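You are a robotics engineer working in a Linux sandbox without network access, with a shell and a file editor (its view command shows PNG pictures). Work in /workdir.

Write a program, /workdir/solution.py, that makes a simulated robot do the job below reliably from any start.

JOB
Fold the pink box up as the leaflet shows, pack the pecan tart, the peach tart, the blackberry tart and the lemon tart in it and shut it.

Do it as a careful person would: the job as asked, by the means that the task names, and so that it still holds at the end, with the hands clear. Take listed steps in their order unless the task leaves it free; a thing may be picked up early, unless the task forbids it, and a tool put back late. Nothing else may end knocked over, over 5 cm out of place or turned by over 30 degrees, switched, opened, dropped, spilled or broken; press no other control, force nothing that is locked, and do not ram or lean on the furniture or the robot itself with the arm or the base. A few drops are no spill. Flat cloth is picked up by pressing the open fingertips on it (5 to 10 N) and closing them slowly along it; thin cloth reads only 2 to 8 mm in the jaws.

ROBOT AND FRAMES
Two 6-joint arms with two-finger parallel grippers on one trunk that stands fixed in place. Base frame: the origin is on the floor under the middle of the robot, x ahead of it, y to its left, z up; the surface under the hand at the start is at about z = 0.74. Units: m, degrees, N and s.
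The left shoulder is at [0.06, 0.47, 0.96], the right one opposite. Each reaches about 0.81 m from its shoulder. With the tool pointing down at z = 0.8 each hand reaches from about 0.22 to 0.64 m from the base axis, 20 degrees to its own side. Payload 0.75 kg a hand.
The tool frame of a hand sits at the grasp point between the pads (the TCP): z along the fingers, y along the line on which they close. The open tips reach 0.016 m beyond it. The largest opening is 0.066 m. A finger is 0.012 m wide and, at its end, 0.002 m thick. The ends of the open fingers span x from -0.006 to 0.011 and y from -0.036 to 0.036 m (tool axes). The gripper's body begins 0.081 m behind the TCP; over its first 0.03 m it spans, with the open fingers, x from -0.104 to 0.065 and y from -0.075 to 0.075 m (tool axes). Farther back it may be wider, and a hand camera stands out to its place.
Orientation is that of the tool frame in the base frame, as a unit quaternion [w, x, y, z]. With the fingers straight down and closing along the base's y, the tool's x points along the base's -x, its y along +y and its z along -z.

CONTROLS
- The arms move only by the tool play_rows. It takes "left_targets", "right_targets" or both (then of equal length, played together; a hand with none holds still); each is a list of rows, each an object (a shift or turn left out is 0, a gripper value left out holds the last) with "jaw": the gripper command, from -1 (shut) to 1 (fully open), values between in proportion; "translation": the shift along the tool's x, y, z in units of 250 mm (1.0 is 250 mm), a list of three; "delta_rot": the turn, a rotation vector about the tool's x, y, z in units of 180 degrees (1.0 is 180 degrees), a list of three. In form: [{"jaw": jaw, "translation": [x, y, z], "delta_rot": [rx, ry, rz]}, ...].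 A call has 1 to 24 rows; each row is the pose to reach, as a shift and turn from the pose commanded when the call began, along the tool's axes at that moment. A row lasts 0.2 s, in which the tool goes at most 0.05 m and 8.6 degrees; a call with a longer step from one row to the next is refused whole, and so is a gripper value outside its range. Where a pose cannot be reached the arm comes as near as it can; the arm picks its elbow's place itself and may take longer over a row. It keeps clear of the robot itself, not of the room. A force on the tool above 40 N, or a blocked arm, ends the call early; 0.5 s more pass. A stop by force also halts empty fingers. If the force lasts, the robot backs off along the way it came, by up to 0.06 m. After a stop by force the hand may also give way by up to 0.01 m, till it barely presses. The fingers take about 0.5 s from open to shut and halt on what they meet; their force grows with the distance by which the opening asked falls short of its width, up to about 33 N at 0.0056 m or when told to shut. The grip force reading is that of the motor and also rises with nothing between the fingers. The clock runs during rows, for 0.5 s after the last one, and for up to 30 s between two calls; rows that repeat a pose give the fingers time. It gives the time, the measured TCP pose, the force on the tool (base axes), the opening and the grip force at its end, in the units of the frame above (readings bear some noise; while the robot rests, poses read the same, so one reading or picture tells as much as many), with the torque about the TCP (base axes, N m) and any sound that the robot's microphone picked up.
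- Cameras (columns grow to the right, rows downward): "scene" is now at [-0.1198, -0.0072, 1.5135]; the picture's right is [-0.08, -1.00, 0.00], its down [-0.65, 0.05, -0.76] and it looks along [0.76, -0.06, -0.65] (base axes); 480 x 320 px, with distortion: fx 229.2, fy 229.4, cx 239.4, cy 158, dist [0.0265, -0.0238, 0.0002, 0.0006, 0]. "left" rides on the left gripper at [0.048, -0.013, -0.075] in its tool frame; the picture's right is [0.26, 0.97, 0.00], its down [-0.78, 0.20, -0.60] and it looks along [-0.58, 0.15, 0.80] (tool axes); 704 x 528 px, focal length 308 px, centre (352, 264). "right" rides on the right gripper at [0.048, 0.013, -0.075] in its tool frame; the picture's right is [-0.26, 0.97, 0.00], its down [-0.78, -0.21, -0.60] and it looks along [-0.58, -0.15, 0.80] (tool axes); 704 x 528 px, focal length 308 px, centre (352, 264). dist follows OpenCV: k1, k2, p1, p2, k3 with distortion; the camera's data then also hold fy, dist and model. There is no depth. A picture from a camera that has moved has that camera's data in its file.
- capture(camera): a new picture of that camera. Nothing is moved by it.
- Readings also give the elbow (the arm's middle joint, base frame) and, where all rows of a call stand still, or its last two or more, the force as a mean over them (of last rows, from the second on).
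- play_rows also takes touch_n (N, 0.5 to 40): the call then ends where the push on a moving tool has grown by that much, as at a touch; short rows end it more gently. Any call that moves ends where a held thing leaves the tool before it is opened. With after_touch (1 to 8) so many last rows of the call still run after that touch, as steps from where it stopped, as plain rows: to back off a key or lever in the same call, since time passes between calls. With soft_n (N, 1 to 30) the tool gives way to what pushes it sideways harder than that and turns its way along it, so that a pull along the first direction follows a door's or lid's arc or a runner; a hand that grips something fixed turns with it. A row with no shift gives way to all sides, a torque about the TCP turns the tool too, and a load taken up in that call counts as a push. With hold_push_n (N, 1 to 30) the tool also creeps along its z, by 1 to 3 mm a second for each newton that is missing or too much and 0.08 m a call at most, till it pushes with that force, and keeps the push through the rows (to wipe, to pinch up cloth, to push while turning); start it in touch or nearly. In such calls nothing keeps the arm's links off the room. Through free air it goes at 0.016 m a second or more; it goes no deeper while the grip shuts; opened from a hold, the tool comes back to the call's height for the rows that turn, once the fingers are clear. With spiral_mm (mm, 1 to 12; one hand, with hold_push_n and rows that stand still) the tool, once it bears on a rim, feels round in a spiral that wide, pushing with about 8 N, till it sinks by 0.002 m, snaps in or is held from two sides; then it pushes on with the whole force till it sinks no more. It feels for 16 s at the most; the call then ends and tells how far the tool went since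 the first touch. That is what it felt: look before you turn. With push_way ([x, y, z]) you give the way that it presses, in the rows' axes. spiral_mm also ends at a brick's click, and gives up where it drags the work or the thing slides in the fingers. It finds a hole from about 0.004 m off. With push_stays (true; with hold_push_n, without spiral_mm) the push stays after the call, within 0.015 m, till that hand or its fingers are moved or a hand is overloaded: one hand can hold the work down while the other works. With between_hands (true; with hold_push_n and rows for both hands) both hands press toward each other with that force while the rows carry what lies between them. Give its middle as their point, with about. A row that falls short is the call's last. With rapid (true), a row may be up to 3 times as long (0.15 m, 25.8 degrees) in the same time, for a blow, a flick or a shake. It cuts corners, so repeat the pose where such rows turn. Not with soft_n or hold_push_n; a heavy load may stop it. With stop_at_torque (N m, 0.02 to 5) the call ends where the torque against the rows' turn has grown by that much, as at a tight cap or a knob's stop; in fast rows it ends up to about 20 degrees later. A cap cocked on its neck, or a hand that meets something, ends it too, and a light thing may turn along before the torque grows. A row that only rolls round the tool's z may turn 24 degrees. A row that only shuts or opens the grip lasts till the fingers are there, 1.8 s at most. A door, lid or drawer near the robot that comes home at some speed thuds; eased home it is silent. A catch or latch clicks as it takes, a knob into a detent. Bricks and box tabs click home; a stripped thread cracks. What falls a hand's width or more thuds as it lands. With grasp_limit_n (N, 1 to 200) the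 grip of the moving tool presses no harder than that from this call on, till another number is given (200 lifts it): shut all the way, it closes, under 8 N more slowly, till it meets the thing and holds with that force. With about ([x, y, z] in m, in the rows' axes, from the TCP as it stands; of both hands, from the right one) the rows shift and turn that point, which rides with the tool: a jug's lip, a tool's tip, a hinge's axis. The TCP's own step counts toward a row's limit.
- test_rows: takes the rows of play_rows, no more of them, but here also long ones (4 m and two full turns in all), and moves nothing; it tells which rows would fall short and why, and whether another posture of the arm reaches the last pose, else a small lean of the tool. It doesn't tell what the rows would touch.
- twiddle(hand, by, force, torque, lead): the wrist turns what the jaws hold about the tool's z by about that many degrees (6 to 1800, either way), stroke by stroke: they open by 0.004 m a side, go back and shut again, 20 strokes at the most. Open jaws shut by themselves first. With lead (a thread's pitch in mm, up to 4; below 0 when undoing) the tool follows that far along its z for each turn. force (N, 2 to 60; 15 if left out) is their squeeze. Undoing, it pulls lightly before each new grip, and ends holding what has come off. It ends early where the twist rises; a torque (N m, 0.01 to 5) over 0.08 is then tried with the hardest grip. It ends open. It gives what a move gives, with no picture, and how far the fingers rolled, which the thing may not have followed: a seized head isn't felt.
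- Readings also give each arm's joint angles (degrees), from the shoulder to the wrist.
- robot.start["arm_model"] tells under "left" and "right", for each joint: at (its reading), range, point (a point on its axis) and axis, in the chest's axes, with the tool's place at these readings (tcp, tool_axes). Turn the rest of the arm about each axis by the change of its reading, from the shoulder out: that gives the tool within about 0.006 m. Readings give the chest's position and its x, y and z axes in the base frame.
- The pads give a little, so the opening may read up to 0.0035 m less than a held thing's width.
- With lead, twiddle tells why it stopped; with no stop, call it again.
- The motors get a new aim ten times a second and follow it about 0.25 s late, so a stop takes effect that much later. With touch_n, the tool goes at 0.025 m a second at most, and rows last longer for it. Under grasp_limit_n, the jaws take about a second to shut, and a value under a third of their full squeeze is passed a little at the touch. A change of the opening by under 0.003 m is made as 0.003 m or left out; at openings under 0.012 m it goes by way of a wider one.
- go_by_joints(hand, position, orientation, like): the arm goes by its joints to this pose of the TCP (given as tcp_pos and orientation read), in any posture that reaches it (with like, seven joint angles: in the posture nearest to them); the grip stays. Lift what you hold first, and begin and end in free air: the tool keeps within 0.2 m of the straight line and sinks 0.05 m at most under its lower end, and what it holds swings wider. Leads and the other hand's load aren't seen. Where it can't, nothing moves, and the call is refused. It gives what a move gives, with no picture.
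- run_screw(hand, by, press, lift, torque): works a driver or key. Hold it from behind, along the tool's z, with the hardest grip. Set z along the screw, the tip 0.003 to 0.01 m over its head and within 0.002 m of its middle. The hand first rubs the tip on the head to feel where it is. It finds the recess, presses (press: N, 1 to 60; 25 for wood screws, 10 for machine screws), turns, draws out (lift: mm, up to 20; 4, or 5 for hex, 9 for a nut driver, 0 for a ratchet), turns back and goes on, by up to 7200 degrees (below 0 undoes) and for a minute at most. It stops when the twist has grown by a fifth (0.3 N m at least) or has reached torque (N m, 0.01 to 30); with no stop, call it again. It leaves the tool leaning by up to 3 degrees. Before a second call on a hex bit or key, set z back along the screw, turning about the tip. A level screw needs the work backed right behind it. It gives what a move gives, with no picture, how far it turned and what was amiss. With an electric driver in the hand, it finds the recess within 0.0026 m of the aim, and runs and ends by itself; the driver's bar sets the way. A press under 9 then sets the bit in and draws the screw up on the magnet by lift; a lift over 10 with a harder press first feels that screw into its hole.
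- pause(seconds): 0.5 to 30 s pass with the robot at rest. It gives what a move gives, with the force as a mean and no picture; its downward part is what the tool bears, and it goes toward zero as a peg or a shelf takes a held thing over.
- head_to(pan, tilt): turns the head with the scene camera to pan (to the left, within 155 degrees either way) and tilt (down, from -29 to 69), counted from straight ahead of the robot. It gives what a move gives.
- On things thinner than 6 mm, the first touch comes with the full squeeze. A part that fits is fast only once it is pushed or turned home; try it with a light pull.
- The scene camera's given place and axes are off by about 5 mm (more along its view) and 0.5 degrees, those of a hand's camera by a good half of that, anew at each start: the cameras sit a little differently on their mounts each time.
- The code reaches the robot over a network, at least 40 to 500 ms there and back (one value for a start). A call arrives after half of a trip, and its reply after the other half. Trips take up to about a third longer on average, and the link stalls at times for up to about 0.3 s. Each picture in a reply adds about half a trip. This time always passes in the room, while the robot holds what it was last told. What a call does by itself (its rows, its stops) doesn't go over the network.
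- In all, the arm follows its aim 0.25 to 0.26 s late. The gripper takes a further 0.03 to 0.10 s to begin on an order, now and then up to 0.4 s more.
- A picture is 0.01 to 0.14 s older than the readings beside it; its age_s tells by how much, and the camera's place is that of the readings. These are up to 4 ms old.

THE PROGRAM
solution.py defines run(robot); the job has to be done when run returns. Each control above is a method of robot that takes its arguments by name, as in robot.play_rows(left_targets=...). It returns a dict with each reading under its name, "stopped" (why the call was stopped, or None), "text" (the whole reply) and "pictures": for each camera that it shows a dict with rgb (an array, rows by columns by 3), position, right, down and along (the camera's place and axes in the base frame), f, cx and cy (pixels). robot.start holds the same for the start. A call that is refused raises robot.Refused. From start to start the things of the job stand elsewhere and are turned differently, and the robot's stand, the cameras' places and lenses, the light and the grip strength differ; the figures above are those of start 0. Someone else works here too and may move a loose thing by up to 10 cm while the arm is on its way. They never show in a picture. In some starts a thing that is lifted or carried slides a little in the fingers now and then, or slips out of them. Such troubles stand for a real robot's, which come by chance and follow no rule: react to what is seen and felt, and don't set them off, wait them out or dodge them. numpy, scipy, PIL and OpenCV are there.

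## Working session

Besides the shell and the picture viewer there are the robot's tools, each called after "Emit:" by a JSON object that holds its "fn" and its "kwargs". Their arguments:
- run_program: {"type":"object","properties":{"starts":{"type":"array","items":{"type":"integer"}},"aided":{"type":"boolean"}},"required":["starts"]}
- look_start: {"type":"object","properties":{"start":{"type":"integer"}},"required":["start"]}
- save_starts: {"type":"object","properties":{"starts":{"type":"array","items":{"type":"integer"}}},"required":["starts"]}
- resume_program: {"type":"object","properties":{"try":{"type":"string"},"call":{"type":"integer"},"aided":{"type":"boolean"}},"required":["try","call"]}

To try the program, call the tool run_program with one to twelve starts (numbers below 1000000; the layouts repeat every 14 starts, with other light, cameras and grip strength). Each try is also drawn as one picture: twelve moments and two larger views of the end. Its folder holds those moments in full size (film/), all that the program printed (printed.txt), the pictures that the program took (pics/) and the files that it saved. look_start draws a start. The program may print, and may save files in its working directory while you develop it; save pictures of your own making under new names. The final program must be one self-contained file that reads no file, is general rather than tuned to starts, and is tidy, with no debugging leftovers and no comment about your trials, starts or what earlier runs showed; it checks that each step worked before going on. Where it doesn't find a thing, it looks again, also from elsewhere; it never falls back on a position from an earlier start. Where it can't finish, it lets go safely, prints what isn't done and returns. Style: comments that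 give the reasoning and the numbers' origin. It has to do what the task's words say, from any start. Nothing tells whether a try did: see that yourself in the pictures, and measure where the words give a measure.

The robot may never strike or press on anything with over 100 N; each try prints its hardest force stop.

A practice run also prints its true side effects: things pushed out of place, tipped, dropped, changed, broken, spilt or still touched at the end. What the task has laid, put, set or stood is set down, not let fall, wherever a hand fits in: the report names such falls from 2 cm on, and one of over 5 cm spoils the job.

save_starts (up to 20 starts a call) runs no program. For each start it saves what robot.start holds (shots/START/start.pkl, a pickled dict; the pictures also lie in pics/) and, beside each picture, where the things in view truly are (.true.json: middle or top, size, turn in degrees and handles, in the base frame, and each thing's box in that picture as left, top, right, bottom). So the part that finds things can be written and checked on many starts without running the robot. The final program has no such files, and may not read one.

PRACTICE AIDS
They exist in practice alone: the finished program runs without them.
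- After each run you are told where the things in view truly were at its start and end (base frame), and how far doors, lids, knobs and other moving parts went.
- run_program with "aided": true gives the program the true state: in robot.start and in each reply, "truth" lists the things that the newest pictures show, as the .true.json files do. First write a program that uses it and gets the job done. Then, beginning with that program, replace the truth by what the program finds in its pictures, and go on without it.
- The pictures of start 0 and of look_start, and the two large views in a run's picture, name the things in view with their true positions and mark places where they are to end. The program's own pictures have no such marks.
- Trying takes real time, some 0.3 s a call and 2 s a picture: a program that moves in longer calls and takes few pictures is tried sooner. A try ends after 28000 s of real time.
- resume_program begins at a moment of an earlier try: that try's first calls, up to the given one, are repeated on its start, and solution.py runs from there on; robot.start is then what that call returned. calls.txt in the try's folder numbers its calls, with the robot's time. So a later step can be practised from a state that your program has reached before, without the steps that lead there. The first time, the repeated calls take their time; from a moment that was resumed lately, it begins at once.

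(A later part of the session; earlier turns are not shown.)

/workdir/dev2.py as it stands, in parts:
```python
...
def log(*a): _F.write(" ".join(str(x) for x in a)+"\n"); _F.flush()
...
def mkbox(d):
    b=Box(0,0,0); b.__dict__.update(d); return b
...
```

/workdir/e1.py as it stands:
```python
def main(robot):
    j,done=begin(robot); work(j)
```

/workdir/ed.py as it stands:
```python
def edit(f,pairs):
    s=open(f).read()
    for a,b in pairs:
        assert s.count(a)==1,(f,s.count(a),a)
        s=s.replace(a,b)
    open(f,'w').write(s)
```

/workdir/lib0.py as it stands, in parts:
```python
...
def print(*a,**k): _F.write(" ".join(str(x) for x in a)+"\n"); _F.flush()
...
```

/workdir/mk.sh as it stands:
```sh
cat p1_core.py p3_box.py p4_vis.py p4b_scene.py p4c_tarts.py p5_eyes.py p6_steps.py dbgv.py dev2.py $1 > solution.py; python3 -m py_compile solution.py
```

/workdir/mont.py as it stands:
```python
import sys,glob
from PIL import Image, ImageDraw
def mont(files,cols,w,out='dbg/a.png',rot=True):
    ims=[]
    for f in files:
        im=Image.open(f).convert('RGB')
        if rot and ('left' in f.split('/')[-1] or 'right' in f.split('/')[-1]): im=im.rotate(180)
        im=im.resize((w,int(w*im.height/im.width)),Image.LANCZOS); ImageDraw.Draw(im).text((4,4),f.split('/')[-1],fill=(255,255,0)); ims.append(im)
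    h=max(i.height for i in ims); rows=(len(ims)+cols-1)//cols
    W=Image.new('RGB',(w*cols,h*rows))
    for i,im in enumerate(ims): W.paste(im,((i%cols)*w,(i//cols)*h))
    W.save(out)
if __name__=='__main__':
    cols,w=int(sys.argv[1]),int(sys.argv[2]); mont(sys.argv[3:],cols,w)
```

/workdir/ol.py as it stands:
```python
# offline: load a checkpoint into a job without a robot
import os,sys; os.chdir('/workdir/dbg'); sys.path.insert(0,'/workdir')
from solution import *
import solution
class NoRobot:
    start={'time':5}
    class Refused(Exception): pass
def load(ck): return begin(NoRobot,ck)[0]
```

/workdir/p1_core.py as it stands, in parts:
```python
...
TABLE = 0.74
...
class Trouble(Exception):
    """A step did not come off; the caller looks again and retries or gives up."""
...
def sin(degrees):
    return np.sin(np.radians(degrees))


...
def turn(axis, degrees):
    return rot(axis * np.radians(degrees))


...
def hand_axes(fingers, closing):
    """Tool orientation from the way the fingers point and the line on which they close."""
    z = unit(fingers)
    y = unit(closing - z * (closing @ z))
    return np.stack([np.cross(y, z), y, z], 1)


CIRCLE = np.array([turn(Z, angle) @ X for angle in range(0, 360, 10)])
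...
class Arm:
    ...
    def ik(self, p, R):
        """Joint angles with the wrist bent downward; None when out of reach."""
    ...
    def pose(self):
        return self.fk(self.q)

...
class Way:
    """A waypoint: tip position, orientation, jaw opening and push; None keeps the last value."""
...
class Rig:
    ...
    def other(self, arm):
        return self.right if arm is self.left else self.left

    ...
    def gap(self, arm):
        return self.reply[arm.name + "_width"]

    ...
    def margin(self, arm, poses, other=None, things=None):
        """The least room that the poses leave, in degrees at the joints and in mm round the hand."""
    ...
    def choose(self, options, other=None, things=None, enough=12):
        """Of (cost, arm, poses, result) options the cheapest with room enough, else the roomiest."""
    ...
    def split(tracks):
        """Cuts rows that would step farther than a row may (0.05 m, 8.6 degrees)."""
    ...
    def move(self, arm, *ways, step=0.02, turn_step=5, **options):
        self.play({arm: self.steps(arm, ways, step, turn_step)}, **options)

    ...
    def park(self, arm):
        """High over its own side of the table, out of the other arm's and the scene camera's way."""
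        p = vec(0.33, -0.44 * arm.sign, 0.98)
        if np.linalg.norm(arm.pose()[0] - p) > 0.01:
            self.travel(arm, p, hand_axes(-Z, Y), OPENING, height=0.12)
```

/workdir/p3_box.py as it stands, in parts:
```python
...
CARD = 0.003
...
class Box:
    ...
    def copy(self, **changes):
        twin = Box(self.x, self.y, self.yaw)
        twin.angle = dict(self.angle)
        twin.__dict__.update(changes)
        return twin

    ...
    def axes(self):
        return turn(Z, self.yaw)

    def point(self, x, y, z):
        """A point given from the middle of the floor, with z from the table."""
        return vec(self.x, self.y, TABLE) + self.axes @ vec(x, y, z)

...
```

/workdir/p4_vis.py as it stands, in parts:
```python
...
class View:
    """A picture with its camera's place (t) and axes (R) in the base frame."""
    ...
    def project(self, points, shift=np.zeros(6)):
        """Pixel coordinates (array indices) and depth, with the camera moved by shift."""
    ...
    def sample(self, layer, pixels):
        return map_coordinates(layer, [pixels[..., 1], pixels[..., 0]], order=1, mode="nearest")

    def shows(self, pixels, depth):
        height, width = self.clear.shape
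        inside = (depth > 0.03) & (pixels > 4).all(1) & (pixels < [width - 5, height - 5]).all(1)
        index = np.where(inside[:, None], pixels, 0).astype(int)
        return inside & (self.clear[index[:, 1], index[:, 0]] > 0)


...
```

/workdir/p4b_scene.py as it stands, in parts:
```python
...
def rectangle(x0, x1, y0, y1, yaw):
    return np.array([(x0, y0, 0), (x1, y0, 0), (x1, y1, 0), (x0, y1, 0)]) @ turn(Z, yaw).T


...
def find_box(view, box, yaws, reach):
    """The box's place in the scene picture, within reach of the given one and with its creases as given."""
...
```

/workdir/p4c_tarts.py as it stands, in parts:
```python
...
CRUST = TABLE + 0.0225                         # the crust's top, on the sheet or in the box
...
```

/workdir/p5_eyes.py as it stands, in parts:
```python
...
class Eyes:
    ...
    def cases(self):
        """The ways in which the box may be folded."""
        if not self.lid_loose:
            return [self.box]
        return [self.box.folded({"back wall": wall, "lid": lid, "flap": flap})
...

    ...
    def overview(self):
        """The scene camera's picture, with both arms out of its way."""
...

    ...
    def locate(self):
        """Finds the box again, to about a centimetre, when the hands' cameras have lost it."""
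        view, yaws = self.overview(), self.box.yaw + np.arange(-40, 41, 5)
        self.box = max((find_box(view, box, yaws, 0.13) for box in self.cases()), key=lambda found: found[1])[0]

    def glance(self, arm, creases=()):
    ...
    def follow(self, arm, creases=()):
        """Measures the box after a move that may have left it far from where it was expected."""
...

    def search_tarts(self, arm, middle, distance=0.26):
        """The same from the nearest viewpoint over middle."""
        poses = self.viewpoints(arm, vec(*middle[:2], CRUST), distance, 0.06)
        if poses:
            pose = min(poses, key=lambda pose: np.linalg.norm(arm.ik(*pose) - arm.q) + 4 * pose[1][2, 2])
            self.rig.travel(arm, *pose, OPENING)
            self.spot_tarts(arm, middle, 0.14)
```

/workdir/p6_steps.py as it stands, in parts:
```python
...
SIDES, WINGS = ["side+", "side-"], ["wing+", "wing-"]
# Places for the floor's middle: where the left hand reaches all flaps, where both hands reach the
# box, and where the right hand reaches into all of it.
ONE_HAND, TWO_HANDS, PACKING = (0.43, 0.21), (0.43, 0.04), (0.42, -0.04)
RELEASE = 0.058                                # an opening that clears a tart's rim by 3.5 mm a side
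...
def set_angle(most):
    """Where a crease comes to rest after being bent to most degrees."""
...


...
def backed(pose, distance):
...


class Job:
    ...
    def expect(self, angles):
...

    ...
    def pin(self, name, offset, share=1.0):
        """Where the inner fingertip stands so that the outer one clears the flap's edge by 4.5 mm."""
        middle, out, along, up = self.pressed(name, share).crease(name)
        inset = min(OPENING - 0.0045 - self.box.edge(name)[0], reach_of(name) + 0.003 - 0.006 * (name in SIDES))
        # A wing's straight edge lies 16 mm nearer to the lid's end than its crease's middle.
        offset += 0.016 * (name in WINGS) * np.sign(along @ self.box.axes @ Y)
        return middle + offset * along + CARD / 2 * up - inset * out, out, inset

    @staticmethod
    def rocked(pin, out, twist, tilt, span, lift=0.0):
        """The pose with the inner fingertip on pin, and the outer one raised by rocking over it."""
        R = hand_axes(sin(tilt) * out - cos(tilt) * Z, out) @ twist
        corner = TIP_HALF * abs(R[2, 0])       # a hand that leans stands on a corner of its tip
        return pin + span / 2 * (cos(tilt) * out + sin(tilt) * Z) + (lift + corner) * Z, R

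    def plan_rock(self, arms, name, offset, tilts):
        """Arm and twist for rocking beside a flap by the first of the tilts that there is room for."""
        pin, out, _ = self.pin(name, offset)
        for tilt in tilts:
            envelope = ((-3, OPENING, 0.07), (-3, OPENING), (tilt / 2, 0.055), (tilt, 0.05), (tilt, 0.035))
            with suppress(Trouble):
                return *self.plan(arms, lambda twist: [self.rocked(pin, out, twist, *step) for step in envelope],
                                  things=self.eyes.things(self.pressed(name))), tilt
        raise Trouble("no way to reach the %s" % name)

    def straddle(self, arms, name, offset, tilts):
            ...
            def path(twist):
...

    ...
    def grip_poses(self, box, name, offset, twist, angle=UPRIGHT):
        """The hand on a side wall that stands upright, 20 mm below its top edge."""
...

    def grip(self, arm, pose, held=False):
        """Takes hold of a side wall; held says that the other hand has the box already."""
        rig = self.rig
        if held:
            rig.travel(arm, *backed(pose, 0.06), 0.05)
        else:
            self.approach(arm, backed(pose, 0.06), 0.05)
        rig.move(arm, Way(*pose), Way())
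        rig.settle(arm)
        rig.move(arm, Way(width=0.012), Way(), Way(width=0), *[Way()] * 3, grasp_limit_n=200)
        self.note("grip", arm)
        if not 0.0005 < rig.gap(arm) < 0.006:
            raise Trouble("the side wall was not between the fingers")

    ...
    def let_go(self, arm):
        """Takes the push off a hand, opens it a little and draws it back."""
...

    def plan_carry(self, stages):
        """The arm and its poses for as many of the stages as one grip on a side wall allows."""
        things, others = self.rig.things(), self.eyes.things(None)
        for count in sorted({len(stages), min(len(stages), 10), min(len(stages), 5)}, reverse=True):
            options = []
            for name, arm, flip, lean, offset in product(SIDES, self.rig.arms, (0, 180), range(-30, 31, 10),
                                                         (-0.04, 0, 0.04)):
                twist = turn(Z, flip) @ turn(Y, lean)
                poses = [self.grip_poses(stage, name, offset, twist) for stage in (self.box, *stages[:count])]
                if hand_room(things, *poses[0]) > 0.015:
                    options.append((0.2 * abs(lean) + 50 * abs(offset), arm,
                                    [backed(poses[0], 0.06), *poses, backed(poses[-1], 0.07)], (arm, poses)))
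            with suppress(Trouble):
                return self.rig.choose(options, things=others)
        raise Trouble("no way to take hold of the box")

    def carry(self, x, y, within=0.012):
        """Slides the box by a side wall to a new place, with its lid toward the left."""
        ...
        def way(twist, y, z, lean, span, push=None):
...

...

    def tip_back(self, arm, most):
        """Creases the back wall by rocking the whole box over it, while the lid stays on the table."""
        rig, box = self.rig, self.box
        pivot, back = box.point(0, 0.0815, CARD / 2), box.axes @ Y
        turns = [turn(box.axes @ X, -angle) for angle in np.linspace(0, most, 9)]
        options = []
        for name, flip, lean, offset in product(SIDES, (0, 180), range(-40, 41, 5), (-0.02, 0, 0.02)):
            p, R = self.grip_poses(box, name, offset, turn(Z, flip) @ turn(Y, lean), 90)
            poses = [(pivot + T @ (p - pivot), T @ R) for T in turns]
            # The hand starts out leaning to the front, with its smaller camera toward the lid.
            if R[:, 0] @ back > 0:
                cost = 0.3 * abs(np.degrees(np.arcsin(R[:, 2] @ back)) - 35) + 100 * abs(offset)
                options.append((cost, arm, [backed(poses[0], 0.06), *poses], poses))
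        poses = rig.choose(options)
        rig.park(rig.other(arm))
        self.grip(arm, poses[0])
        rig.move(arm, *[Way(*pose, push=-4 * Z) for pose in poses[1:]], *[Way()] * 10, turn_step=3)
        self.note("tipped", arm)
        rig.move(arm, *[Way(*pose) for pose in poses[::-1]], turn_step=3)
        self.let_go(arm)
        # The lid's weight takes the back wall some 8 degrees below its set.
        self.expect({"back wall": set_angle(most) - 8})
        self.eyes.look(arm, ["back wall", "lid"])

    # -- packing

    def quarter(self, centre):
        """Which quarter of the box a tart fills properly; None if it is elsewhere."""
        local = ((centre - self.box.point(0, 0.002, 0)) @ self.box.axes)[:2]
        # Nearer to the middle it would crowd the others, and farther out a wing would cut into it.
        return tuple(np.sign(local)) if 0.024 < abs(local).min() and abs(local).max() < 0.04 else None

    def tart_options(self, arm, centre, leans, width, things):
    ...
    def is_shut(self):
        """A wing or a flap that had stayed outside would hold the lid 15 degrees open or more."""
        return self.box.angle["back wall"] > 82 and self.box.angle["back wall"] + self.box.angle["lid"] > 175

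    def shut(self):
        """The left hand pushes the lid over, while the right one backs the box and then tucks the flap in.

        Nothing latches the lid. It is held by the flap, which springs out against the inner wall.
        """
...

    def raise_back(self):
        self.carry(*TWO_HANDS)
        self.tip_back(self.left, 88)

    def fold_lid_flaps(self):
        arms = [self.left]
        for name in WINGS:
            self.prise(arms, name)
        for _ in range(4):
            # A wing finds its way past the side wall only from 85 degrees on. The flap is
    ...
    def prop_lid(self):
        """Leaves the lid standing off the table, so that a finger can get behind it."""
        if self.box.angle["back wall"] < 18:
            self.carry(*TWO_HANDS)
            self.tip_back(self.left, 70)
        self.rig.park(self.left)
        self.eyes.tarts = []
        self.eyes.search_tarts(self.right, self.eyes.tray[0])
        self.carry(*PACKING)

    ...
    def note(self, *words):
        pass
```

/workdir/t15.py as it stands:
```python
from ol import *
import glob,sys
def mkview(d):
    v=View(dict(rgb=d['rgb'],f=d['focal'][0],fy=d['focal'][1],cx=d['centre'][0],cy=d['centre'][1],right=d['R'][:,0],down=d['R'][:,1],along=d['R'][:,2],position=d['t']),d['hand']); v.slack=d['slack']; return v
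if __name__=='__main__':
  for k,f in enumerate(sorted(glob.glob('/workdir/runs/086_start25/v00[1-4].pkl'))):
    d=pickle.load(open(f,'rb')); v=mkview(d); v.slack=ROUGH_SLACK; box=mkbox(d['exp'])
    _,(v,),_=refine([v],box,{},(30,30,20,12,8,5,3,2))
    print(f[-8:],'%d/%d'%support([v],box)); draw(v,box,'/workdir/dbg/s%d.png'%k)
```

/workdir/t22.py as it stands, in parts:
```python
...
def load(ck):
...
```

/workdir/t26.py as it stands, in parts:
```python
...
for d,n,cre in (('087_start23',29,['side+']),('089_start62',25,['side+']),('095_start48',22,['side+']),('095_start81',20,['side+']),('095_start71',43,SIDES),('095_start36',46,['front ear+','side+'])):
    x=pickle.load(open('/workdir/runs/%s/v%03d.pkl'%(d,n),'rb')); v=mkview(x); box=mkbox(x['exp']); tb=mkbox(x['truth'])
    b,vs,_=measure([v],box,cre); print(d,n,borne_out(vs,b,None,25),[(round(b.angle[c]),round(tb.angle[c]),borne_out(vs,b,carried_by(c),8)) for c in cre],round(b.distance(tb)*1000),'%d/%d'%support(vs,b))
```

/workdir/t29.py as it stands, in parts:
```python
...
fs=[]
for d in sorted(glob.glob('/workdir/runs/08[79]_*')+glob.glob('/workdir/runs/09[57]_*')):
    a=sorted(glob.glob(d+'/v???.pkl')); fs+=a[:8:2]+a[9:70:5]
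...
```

```bash
cd /workdir; python3 mont.py 2 700 runs/097_start59/v102_right.png runs/097_start59/c586_end.png runs/097_start59/v093_right.png runs/097_start59/v099_left.png; for r in 097_start75 095_start33; do sed -n '/DONE turn in the back ears/,/DONE raise the back/p' runs/$r/log.txt | cut -c1-220; done
```

```text
#254 DONE turn in the back ears  (438.0 49.0 0.0) S+=91 S-=89 FE+=90 FE-=90 BE+=82 BE-=85 FW=90 WT=80 IW=99
CK 4 call 254 t 666.3
   anchor 254 right [2.2 0.7 3.7]
LOOK39  (436.4 50.1 0.2)  sup 67/107 sd  | true (438.0 49.0 0.0) 
#260 grip L e[ 1.1  0.6 -1.7] F[-3  5  3] w2.0 (436.0 49.0 0.0) S+=91 S-=89 FE+=90 FE-=90 BE+=82 BE-=85 FW=90 WT=80 IW=99
   STOP 262 stopped in row 9 (left hand): the held thing left the tool; the commanded pose is now the measured one
   resync F [-0.4, 0.0, -1.1] [ 3.  -1.2  7.1]
#263 tipped L e[-1.8  1.8 -4.9] F[ 1 -1  2] w0.0 (430.0 136.0 -13.0) S+=89 S-=89 FE+=90 FE-=90 BE+=82 BE-=85 FW=90 WT=80 IW=99 BW=12
   anchor 266 left [-2.1  0.1  1.4]
LOOK40 FAILED (436.4 50.1 0.2) BW=39 sup 2/275 sd 10.0 10.0 | true (442.0 160.0 -16.0) BW=11
LOOK41 FAILED (436.4 50.1 0.2) BW=39 sup 3/135 sd 10.0 10.0 | true (442.0 160.0 -16.0) BW=11
LOOK42 FAILED (436.4 50.1 0.2) BW=39 sup 5/258 sd 3.5 7.0 | true (442.0 160.0 -16.0) BW=11
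LOOK43 FAILED (436.4 50.1 0.2) BW=39 sup 6/290 sd 10.0 10.0 | true (442.0 160.0 -16.0) BW=11
TROUBLE #276 : the box is not as it should be @ raise_back tip_back look
#277 state  (442.0 160.0 -16.0) S+=89 S-=89 FE+=90 FE-=90 BE+=82 BE-=85 FW=90 WT=80 IW=99 BW=11
LOOK44 FAILED (436.4 50.1 0.2)  sup 1/69 sd  | true (442.0 160.0 -16.0) 
LOOK45 FAILED (436.4 50.1 0.2)  sup 1/126 sd  | true (442.0 160.0 -16.0) 
LOOK46 FAILED (428.0 148.0 -0.8)  sup 17/184 sd  | true (442.0 160.0 -16.0) 
LOOK47 FAILED (428.0 148.0 -0.8)  sup 9/165 sd  | true (442.0 160.0 -16.0) 
LOOK48 FAILED (428.0 148.0 -0.8)  sup 22/288 sd  | true (442.0 160.0 -16.0) 
LOOK49 FAILED (428.0 148.0 -0.8)  sup 11/227 sd  | true (442.0 160.0 -16.0) 
TROUBLE #291 : the box is not as it should be @ recover review follow look
#292 state  (442.0 160.0 -16.0) S+=89 S-=89 FE+=90 FE-=90 BE+=82 BE-=85 FW=90 WT=80 IW=99 BW=11
LOOK50 FAILED (428.0 148.0 -0.8)  sup 3/196 sd  | true (442.0 160.0 -16.0) 
LOOK51 FAILED (428.0 148.0 -0.8)  sup 13/155 sd  | true (442.0 160.0 -16.0) 
LOOK52 FAILED (424.0 152.0 -6.8)  sup 19/173 sd  | true (442.0 160.0 -16.0) 
LOOK53 FAILED (424.0 152.0 -6.8)  sup 1/163 sd  | true (442.0 160.0 -16.0) 
LOOK54 FAILED (424.0 152.0 -6.8)  sup 10/259 sd  | true (442.0 160.0 -16.0) 
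LOOK55  (439.2 162.2 -16.2)  sup 143/196 sd  | true (442.0 160.0 -16.0) 
LOOK56  (439.0 158.5 -16.0) BE+=82 BE-=85 BW=10 sup 270/307 sd 0.4 0.6 0.9 | true (442.0 160.0 -16.0) BE+=82 BE-=85 BW=11
LOOK57  (440.4 159.8 -16.1) BE+=81 BE-=84 BW=9 sup 218/277 sd 0.6 0.5 1.2 | true (442.0 160.0 -16.0) BE+=82 BE-=85 BW=11
LOOK58  (439.1 161.3 -16.1)  sup 88/107 sd  | true (442.0 160.0 -16.0) 
#318 grip L e[-1.7  0.8 -1.2] F[ 0 -1  2] w2.0 (440.0 161.0 -16.0) S+=89 S-=89 FE+=90 FE-=90 BE+=82 BE-=85 FW=90 WT=80 IW=99 BW=11 TILT2 z0.744
#319 carried L e[-2.4  0.6 -0.4] F[-6  9  0] w2.0 (428.0 40.0 0.0) S+=89 S-=89 FE+=90 FE-=90 BE+=82 BE-=85 FW=90 WT=80 IW=99 BW=11 TILT3 z0.745
LOOK59  (426.8 41.6 -0.5) S+=90 S-=90 sup 78/110 sd 1.3 0.7 | true (429.0 40.0 0.0) S+=89 S-=89
LOOK60  (428.2 41.2 -0.4)  sup 92/113 sd  | true (429.0 40.0 0.0) 
#327 grip L e[ 0.3 -1.4  3.3] F[ 5 -9  1] w2.0 (428.0 40.0 0.0) S+=89 S-=89 FE+=90 FE-=90 BE+=82 BE-=85 FW=90 WT=80 IW=99 BW=10
#329 tipped L e[ 0.4 -1.7  1.1] F[ 0 -1  8] w1.7 (431.0 124.0 0.0) S+=88 S-=90 FE+=90 FE-=90 BE+=84 BE-=85 FW=90 WT=80 IW=99 BW=38 TILT37 z0.791
LOOK61  (428.5 36.4 -0.1) BW=20 sup 233/272 sd 0.7 1.1 | true (432.0 37.0 0.0) BW=20
#334 DONE raise the back wall  (432.0 37.0 0.0) S+=89 S-=90 BE+=82 BE-=85 WT=80 BW=20
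#315 DONE turn in the back ears  (442.0 48.0 1.0) S+=91 S-=89 FE+=90 FE-=90 BE+=85 BE-=84 FW=90 WT=80 IW=99
CK 4 call 315 t 688.7
LOOK52  (442.3 46.8 0.9)  sup 105/130 sd  | true (442.0 48.0 1.0) 
#323 grip L e[-2.9  2.6 -2.3] F[-1  0  4] w1.8 (438.0 48.0 1.0) S+=91 S-=89 FE+=90 FE-=90 BE+=85 BE-=84 FW=90 WT=80 IW=99 TILT2 z0.744
#324 carried L e[-1.3  0.9 -0.2] F[  7 -10  -4] w1.8 (427.0 41.0 0.0) S+=91 S-=89 FE+=90 FE-=90 BE+=85 BE-=84 FW=90 WT=80 IW=99 TILT2 z0.747
LOOK53  (427.3 39.2 0.2) S+=92 S-=90 sup 100/132 sd 0.9 0.5 | true (427.0 41.0 0.0) S+=91 S-=89
LOOK54  (428.0 39.5 0.0)  sup 84/104 sd  | true (427.0 41.0 0.0) 
#332 grip L e[-2.  -0.6  0.2] F[-2  4  2] w1.9 (425.0 40.0 0.0) S+=91 S-=89 FE+=90 FE-=90 BE+=85 BE-=84 FW=90 WT=81 IW=98
   STOP 333 stopped in row 11 (left hand): the held thing left the tool; the commanded pose is now the measured one
   resync F [0.1, -1.3, 0.7] [ 1.7 -4.8  8.6]
#335 tipped L e[ 1.6  0.1 -4.6] F[ 1 -1  2] w0.0 (424.0 59.0 0.0) S+=91 S-=89 FE-=90 BE+=85 BE-=84 WT=81 IW=98
   anchor 338 left [-1.4  1.7  2.1]
LOOK55  (402.7 45.3 -4.2) LID=1 sup 220/231 sd 0.8 1.8 | true (402.0 48.0 -4.0) 
#341 DONE raise the back wall  (402.0 48.0 -4.0) S+=91 S-=89 BE+=85 BE-=84 WT=81
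```

View /workdir/dbg/a.png

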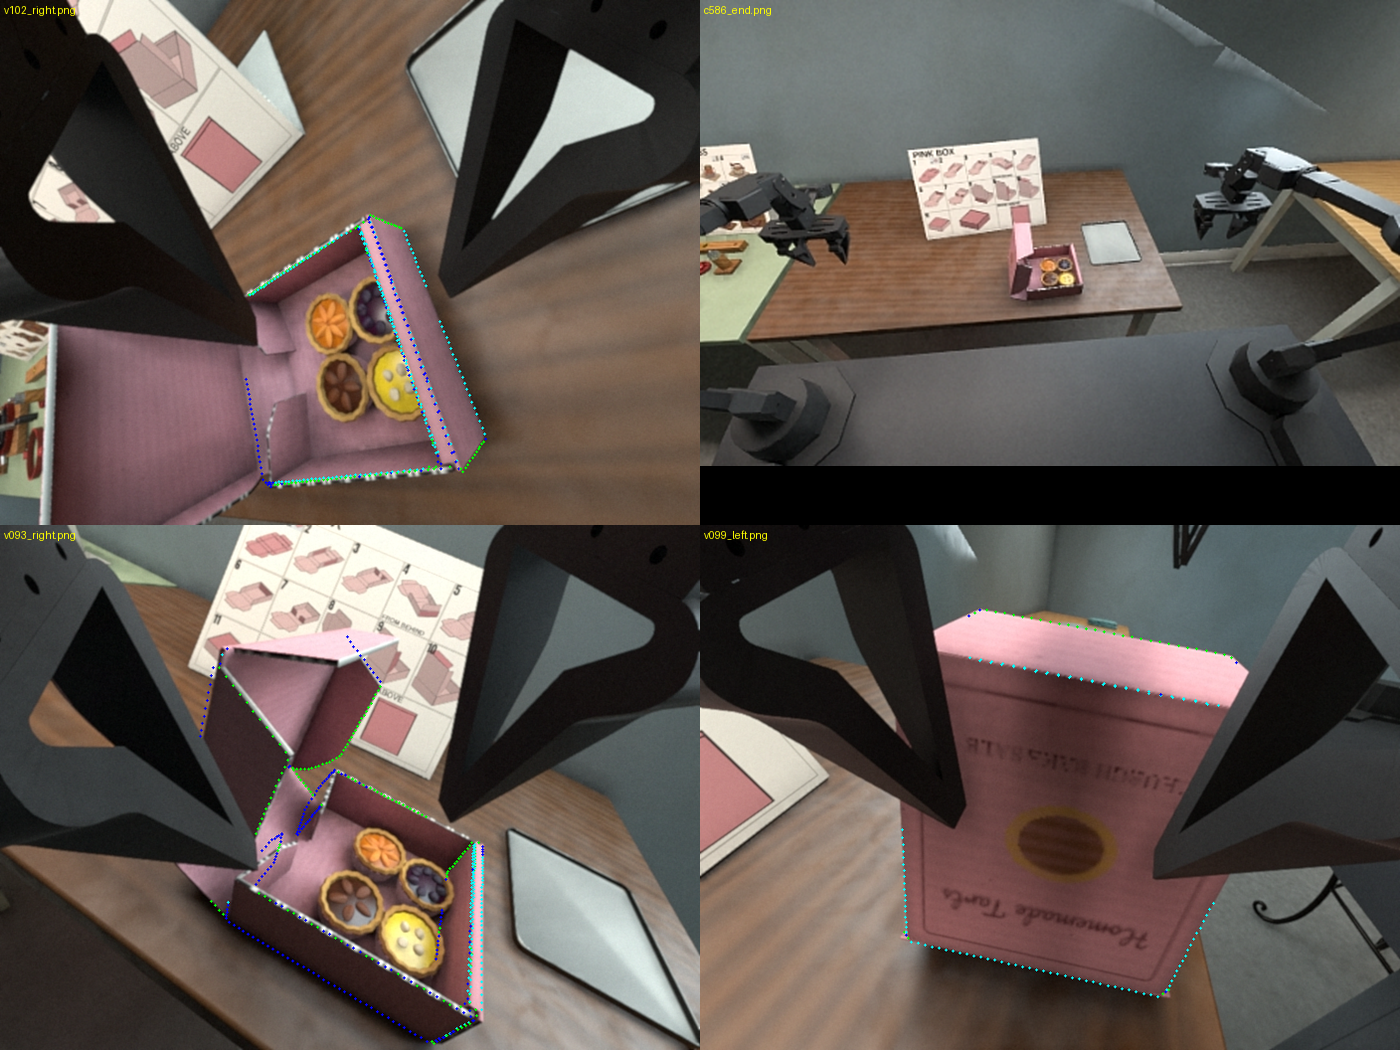

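```bash
cd /workdir; python3 - <<'E'
from ed import edit
s=open('p6_steps.py').read()
a=s.index('    def tip_back(self, arm, most):'); b=s.index('    # -- packing')
s=s[:a]+'''    def tip_back(self, arm, most):
        """Creases the back wall by rocking the whole box over it, while the lid stays on the table.

        The crease takes about 0.1 N m, enough to make a side wall swivel between the pads. So the
        hand takes the double front wall, 35 mm deep, which can't but turn with the fingers.
        """
        rig, box = self.rig, self.box
        pivot, back = box.point(0, 0.0815, CARD / 2), box.axes @ Y
        turns = [turn(box.axes @ X, -angle) for angle in np.linspace(0, most, 9)]
        options = []
        for flip, lean, offset in product((0, 180), range(-40, 41, 5), (-0.03, 0, 0.03)):
            p, R = box.point(offset, -0.078, 0.019), hand_axes(-Z, back) @ turn(Z, flip) @ turn(Y, lean)
            poses = [(pivot + T @ (p - pivot), T @ R) for T in turns]
            options.append((0.3 * abs(lean) + 100 * abs(offset), arm, [backed(poses[0], 0.06), *poses], poses))
        poses = rig.choose(options)
        rig.park(rig.other(arm))
        self.grip(arm, poses[0], layers=3)
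        rig.move(arm, *[Way(*pose, push=-4 * Z) for pose in poses[1:]], *[Way()] * 10, turn_step=3)
        self.note("tipped", arm)
        rig.move(arm, *[Way(*pose) for pose in poses[::-1]], turn_step=3)
        self.let_go(arm)
        # The lid's weight takes the back wall some 15 degrees below its set.
        self.expect({"back wall": set_angle(most) - 15})
        self.eyes.follow(arm, ["back wall", "lid"])

'''+s[b:]
open('p6_steps.py','w').write(s)
edit('p6_steps.py',[
('''    def grip(self, arm, pose, held=False):
        """Takes hold of a side wall; held says that the other hand has the box already."""''',
'''    def grip(self, arm, pose, held=False, layers=1):
        """Takes hold of a wall that is so many cards thick; held says that the other hand has the box already."""'''),
('''        if not 0.0005 < rig.gap(arm) < 0.006:
            raise Trouble("the side wall was not between the fingers")''',
'''        if not -0.0025 * layers < rig.gap(arm) - layers * CARD < 0.003:
            raise Trouble("the wall was not between the fingers")'''),
('''    def raise_back(self):
        self.carry(*TWO_HANDS)
        self.tip_back(self.left, 88)
''','''    def raise_back(self):
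        """Only a back wall that stays up this far will rise ahead of the lid in shutting."""
        for _ in range(4):
            if self.box.angle["back wall"] >= 18:
                return
            self.carry(*TWO_HANDS)
            self.tip_back(self.left, 88)
        raise Trouble("the back wall doesn't stay up")
'''),
('''        if self.box.angle["back wall"] < 18:
            self.carry(*TWO_HANDS)
            self.tip_back(self.left, 70)
        self.rig.park(self.left)
''','''        self.raise_back()
        self.rig.park(self.left)
'''),
('''                poses = [self.grip_poses(stage, name, offset, twist) for stage in (self.box, *stages[:count])]
''','''                poses = [self.grip_poses(stage, name, offset, twist) for stage in (self.box, *stages[:count])]
                poses[1:-1] = map(self.lid_raised, stages, poses[1:-1])
'''),
('''    def plan_carry(self, stages):''','''    @staticmethod
    def lid_raised(box, pose):
        """The pose with the box tipped over its ears' ends, wherever its lid points toward the robot.

        There the lid hangs over the table's edge, and droops by 3 degrees, enough to catch on it.
        """
        pivot, T = box.point(0, -0.138, 0), turn(box.axes @ X, 4 * np.clip(2.5 * sin(box.yaw) - 0.5, 0, 1))
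        return pivot + T @ (pose[0] - pivot), T @ pose[1]

    def plan_carry(self, stages):'''),
('''        """A wing or a flap that had stayed outside would hold the lid 15 degrees open or more."""
        return self.box.angle["back wall"] > 82 and self.box.angle["back wall"] + self.box.angle["lid"] > 175
''','''        """A wing or a flap that had stayed outside would hold the lid 15 degrees open or more.

        From above, the open box's rim has nearly the shut lid's outline, so the tarts must be hidden too.
        """
        wall, lid = self.box.angle["back wall"], self.box.angle["lid"]
        return wall > 82 and wall + lid > 175 and self.eyes.tarts_hidden()
'''),
])
edit('p5_eyes.py',[
('''        view, yaws = self.overview(), self.box.yaw + np.arange(-40, 41, 5)
        self.box = max((find_box(view, box, yaws, 0.13) for box in self.cases()), key=lambda found: found[1])[0]
''','''        # With its lid laid out the box shows which way it points, and may have been turned any way.
        swing, reach = (40, 0.13) if self.lid_loose or self.box.angle["lid"] > 30 else (180, 0.2)
        view, yaws = self.overview(), self.box.yaw + np.arange(-swing, swing + 1, 5)
        self.box = max((find_box(view, box, yaws, reach) for box in self.cases()), key=lambda found: found[1])[0]
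'''),
('''    def search_tarts(self, arm, middle, distance=0.26):''','''    def tarts_hidden(self):
        """Whether the last picture shows pink card, not crust, where the four quarters of the box are."""
        view, quarters = self.views[0], rectangle(-0.031, 0.031, -0.029, 0.033, self.box.yaw)
        pixels, depth = view.project(np.vstack([self.box.point(0, 0, CRUST - TABLE) + quarter + radius * CIRCLE
                                                for quarter in quarters for radius in (0.012, 0.024)]))
        # The print on the lid covers up to a quarter of them.
        return (view.sample(view.pink, pixels[view.shows(pixels, depth)]) > 0.05).mean() > 0.65

    def search_tarts(self, arm, middle, distance=0.26):'''),
])
E
sh mk.sh e1.py; cat > t31.py <<'E'
from t15 import *
import re,time
# 1. plan of tip_back
j=load('097_start59/ck_4.pkl')
class Got(Exception): pass
def grab(arm,pose,**k): raise Got(pose)
j.grip=grab; j.rig.park=lambda a:None
orig=j.rig.choose
def ch(options,*a,**k):
    r=orig(options,*a,**k); print('  margin %.1f'%j.rig.margin(j.left,r),[np.degrees(j.left.ik(*r[i])).round().tolist() for i in(0,4,8)],(j.box.axes.T@(r[0][0]-j.box.point(0,0,0))).round(3),r[0][1][:,2].round(2)); return r
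j.rig.choose=ch
for dx,dy,yaw in((0,0,0),(.012,-.005,0),(0,-.012,0),(-.012,0,3),(0.005,0,-4)):
    j.eyes.box=j.box.copy(x=.43+dx,y=.04+dy,yaw=yaw)
    try: j.tip_back(j.left,88)
    except Got: pass
    except Trouble as e: print(e)
# 2. tarts hidden on last looks
for d in sorted(glob.glob('/workdir/runs/08[79]_*')+glob.glob('/workdir/runs/09[57]_*')):
    L=open(d+'/log.txt').read()
    if 'CK 8' not in L: continue
    out=[]
    for m in re.finditer(r'LOOK(\d+)  \((\S+) (\S+) (\S+)\)',L[L.index('CK 8'):]):
        x=pickle.load(open('%s/v%03d.pkl'%(d,int(m[1])),'rb')); v=mkview(x); b=mkbox(x['exp']).copy(x=float(m[2])/1000,y=float(m[3])/1000,yaw=float(m[4]))
        q=rectangle(-0.031,0.031,-0.029,0.033,b.yaw)
        px,dep=v.project(np.vstack([b.point(0,0,CRUST-TABLE)+c+r*CIRCLE for c in q for r in(.012,.024)])); s=v.shows(px,dep)
        out.append('%s:%d %.2f'%(m[1],s.sum(),(v.sample(v.pink,px[s])>0.05).mean() if s.any() else -1))
    print(d[-11:],out)
E
python3 t31.py
```

```text
  margin 4.2 [[59.0, 66.0, 35.0, -9.0, 74.0, 61.0], [45.0, 27.0, 100.0, 61.0, 25.0, -2.0], [22.0, 32.0, 125.0, 119.0, 76.0, -70.0]] [-0.03  -0.078  0.019] [ 0.17  0.   -0.98]
  margin 3.4 [[60.0, 67.0, 34.0, -14.0, 72.0, 63.0], [46.0, 28.0, 100.0, 62.0, 19.0, -2.0], [24.0, 32.0, 125.0, 126.0, 74.0, -72.0]] [-0.03  -0.078  0.019] [ 0.26  0.   -0.97]
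  margin 3.3 [[61.0, 67.0, 34.0, -14.0, 73.0, 64.0], [48.0, 27.0, 100.0, 62.0, 17.0, -1.0], [26.0, 31.0, 127.0, 128.0, 74.0, -73.0]] [-0.03  -0.078  0.019] [ 0.26  0.   -0.97]
  margin 4.7 [[60.0, 65.0, 36.0, -9.0, 74.0, 65.0], [47.0, 26.0, 103.0, 62.0, 20.0, 0.0], [25.0, 30.0, 130.0, 125.0, 76.0, -74.0]] [-0.03  -0.078  0.019] [ 0.17  0.01 -0.98]
  margin 9.3 [[60.0, 61.0, 46.0, -14.0, 66.0, 61.0], [45.0, 27.0, 101.0, 65.0, 22.0, -9.0], [21.0, 32.0, 123.0, 119.0, 75.0, -69.0]] [-0.03  -0.078  0.019] [ 0.26 -0.02 -0.97]
087_start23 ['95:90 0.04', '96:241 0.49', '97:288 0.94']
087_start25 ['84:90 0.40', '85:248 0.50', '86:288 0.89']
087_start29 ['77:93 0.45', '79:282 0.24', '80:288 0.89']
087_start31 ['79:91 0.12', '81:282 0.26', '82:288 0.89']
087_start35 ['87:90 0.14', '89:284 0.31', '90:288 0.94']
087_start40 ['84:89 0.61', '86:285 0.27', '87:288 0.91']
087_start44 ['86:87 0.10', '87:267 0.45', '88:288 0.91']
087_start50 ['80:139 0.41', '81:260 0.44', '82:288 0.89']
087_start55 ['92:86 0.05', '93:257 0.52', '94:288 0.91']
087_start61 ['83:144 0.36', '84:255 0.49', '85:288 0.90']
089_start32 ['97:94 0.15', '99:285 0.30', '100:288 0.93']
089_start62 ['89:96 0.12', '91:284 0.23', '92:288 0.89']
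089_start64 ['95:93 0.12', '97:284 0.30', '98:288 0.92']
089_start66 ['82:92 0.42', '83:254 0.39', '84:288 0.89']
089_start68 ['85:96 0.18', '86:251 0.51', '87:288 0.91']
089_start69 ['89:93 0.48', '91:284 0.22', '92:288 0.90']
089_start73 ['80:97 0.26', '82:282 0.34', '83:288 0.90']
089_start74 ['101:94 0.00', '102:242 0.51', '105:288 0.93']
089_start77 ['97:89 0.54', '98:255 0.43', '99:288 0.91']
089_start84 ['83:89 0.51', '84:256 0.45', '85:288 0.89']
095_start33 ['109:99 0.23', '110:256 0.49', '111:288 0.89']
095_start36 ['98:94 0.16', '99:258 0.49', '100:288 0.92']
095_start37 ['86:84 0.20', '88:282 0.30', '89:288 0.90']
095_start39 ['84:93 0.12', '85:254 0.44', '86:288 0.91']
095_start41 ['90:89 0.16', '91:253 0.48', '92:288 0.90']
095_start42 ['84:86 0.48', '85:251 0.43', '86:288 0.90']
095_start45 ['87:125 0.46', '88:245 0.44', '89:288 0.90']
095_start46 ['92:83 0.02', '94:284 0.28', '95:288 0.88']
095_start48 ['94:97 0.51', '95:257 0.39', '98:288 0.94']
095_start51 ['87:91 0.01', '88:257 0.48', '89:288 0.90']
095_start81 ['87:95 0.49', '88:247 0.51', '89:288 0.90']
097_start52 ['92:86 0.12', '93:240 0.44', '94:288 0.91']
097_start56 ['100:87 0.55', '101:252 0.43', '103:288 0.97']
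097_start57 ['82:98 0.66', '83:259 0.44', '84:288 0.91']
097_start58 ['83:96 0.02', '84:265 0.45', '85:288 0.92']
097_start59 ['90:83 0.14', '91:263 0.40', '93:288 0.56', '96:288 0.53', '99:288 0.72', '101:282 0.51', '102:288 0.54']
097_start60 ['97:92 0.12', '98:258 0.42', '100:288 0.94']
097_start72 ['93:104 0.43', '94:247 0.43', '95:288 0.89']
097_start75 ['109:97 0.36', '111:283 0.27', '113:288 0.94']
097_start76 ['100:94 0.02', '101:249 0.43', '102:288 0.89']
097_start78 ['105:98 0.24', '106:245 0.54', '107:288 0.91']
```

```bash
cd /workdir; cat > t32.py <<'E'
from t15 import *
class Got(Exception): pass
def grab(arm,pose,**k): raise Got(pose)
for ck in('097_start59','097_start75','097_start52','095_start45'):
  j=load(ck+'/ck_4.pkl'); j.grip=grab; j.rig.park=lambda a:None
  orig=j.rig.choose; out=[]
  def ch(options,*a,**k):
    r=orig(options,*a,**k); out.append('%.0f(%d,%.0f)'%(j.rig.margin(j.left,r),1000*(j.box.axes.T@(r[0][0]-j.box.point(0,0,0)))[0],np.degrees(np.arcsin(r[0][1][0,2])))); return r
  j.rig.choose=ch
  for x,y in((.43,.04),(.42,.06),(.42,.07),(.43,.08)):
    out.clear()
    for dx,dy,yaw in((0,0,0),(.012,-.005,0),(0,-.012,0),(-.005,0,3),(0.005,0,-4)):
        j.eyes.box=j.box.copy(x=x+dx,y=y+dy,yaw=yaw)
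        try: j.tip_back(j.left,88)
        except Got: pass
        except Trouble as e: out.append('NO')
    print(ck,x,y,*out)
E
python3 t32.py; grep -h "DONE turn in the back" runs/09[57]*/log.txt | cut -c1-60 | awk '{print $7,$8,$9}' | tr '\n' ' '
```

```text
097_start59 0.43 0.04 4(-29,10) 3(-29,15) 3(-29,15) 3(-30,10) 9(-29,15)
097_start59 0.42 0.06 12(-29,10) 9(-29,10) 9(-29,10) 9(-30,5) 11(0,15)
097_start59 0.42 0.07 12(-29,5) 11(-29,10) 11(-29,10) 11(-30,5) 13(0,15)
097_start59 0.43 0.08 12(-29,5) 12(-29,10) 12(-29,10) 12(-30,5) 11(0,10)
097_start75 0.43 0.04 7(-29,15) 3(-29,15) 3(-29,15) 3(-30,10) 9(-29,15)
097_start75 0.42 0.06 11(-29,10) 8(-29,10) 8(-29,10) 11(-30,10) 13(-29,10)
097_start75 0.42 0.07 11(-29,5) 11(-29,10) 11(-29,10) 11(-30,5) 13(0,15)
097_start75 0.43 0.08 12(0,15) 12(-29,10) 12(-29,10) 12(-30,5) 11(0,10)
097_start52 0.43 0.04 7(-29,15) 3(-29,15) 3(-29,15) 3(-30,10) 9(-29,15)
097_start52 0.42 0.06 12(-29,10) 9(-29,10) 9(-29,10) 10(-30,10) 11(0,15)
097_start52 0.42 0.07 12(-29,5) 11(-29,10) 11(-29,10) 11(-30,5) 13(0,15)
097_start52 0.43 0.08 12(-29,5) 12(-29,10) 12(-29,10) 12(-30,5) 11(0,10)
095_start45 0.43 0.04 4(-29,10) 3(-29,15) 3(-29,15) 3(-30,10) 9(-29,15)
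095_start45 0.42 0.06 12(-29,10) 9(-29,10) 9(-29,10) 8(-30,5) 11(0,15)
095_start45 0.42 0.07 11(-29,5) 11(-29,10) 11(-29,10) 11(-30,5) 13(0,15)
095_start45 0.43 0.08 12(-29,5) 12(-29,10) 12(-29,10) 12(-30,5) 11(0,10)
ears (442.0 48.0 ears (436.0 33.0 ears (440.0 40.0 ears (438.0 45.0 ears (428.0 76.0 ears (428.0 36.0 ears (445.0 46.0 ears (440.0 36.0 ears (440.0 33.0 ears (443.0 37.0 ears (441.0 41.0 ears (443.0 42.0 ears (437.0 46.0 ears (427.0 35.0 ears (434.0 41.0 ears (438.0 34.0 ears (441.0 42.0 ears (435.0 35.0 ears (436.0 34.0 ears (438.0 49.0 ears (439.0 36.0 ears (435.0 33.0 
```

```bash
cd /workdir; python3 - <<'E'
from ed import edit
edit('p6_steps.py',[
('''# Places for the floor's middle: where the left hand reaches all flaps, where both hands reach the
# box, and where the right hand reaches into all of it.
ONE_HAND, TWO_HANDS, PACKING = (0.43, 0.21), (0.43, 0.04), (0.42, -0.04)''',
'''# Places for the floor's middle: where the left hand reaches all flaps, where both hands reach the
# box, where the left one reaches its front wall, and where the right one reaches into all of it.
ONE_HAND, TWO_HANDS, TIPPING, PACKING = (0.43, 0.21), (0.43, 0.04), (0.42, 0.06), (0.42, -0.04)'''),
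('''            self.carry(*TWO_HANDS)
            self.tip_back(self.left, 88)''','''            self.carry(*TIPPING)
            self.tip_back(self.left, 88)'''),
])
edit('p5_eyes.py',[('''        # The print on the lid covers up to a quarter of them.
        return (view.sample(view.pink, pixels[view.shows(pixels, depth)]) > 0.05).mean() > 0.65''',
'''        # The lid's print covers a tenth of these points; in the open box, walls and shade cover half.
        pixels = pixels[view.shows(pixels, depth)]
        return (view.sample(view.pink, pixels) > 0.05).sum() > 0.72 * len(pixels)''')])
E
sh mk.sh e1.py; cat > t33.py <<'E'
from t15 import *
import re,time
for d in sorted(glob.glob('/workdir/runs/08[789]_*')+glob.glob('/workdir/runs/09[57]_*')):
    os_=sorted(glob.glob(d+'/o???.pkl'))
    for f in os_:
        n=int(f[-7:-4])
        if n<35: continue
        # nearest following view for truth and belief
        L=open(d+'/calls.txt').read().split('\n')
        o=pickle.load(open(f,'rb')); v=View.__new__(View); v.__dict__.update(o)
        v2=View(dict(rgb=v.rgb,f=v.focal[0],fy=v.focal[1],cx=v.centre[0],cy=v.centre[1],right=v.R[:,0],down=v.R[:,1],along=v.R[:,2],position=v.t,dist=v.dist))
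        t0=os.path.getmtime(f); vs=[g for g in sorted(glob.glob(d+'/v???.pkl')) if os.path.getmtime(g)<=t0]
        print(f[14:],len(vs))
E
python3 t33.py | head -40
```

```text
087_start35/o196.pkl 37
088_start28/o478.pkl 89
088_start30/o051.pkl 17
088_start30/o238.pkl 53
088_start30/o479.pkl 89
088_start32/o053.pkl 16
088_start32/o077.pkl 24
088_start34/o063.pkl 18
088_start34/o203.pkl 47
088_start34/o532.pkl 104
088_start38/o045.pkl 15
088_start38/o410.pkl 69
088_start43/o057.pkl 16
088_start43/o485.pkl 84
088_start43/o617.pkl 123
088_start47/o061.pkl 18
088_start47/o202.pkl 45
088_start47/o430.pkl 82
088_start49/o050.pkl 17
088_start49/o171.pkl 38
088_start49/o223.pkl 50
088_start49/o389.pkl 75
089_start73/o148.pkl 30
095_start36/o211.pkl 41
095_start37/o192.pkl 34
095_start41/o168.pkl 34
095_start45/o176.pkl 32
095_start48/o198.pkl 38
095_start51/o182.pkl 36
095_start81/o178.pkl 31
097_start54/o210.pkl 37
097_start54/o225.pkl 43
097_start54/o241.pkl 49
097_start59/o551.pkl 95
097_start63/o047.pkl 12
097_start75/o283.pkl 45
097_start75/o299.pkl 51
```

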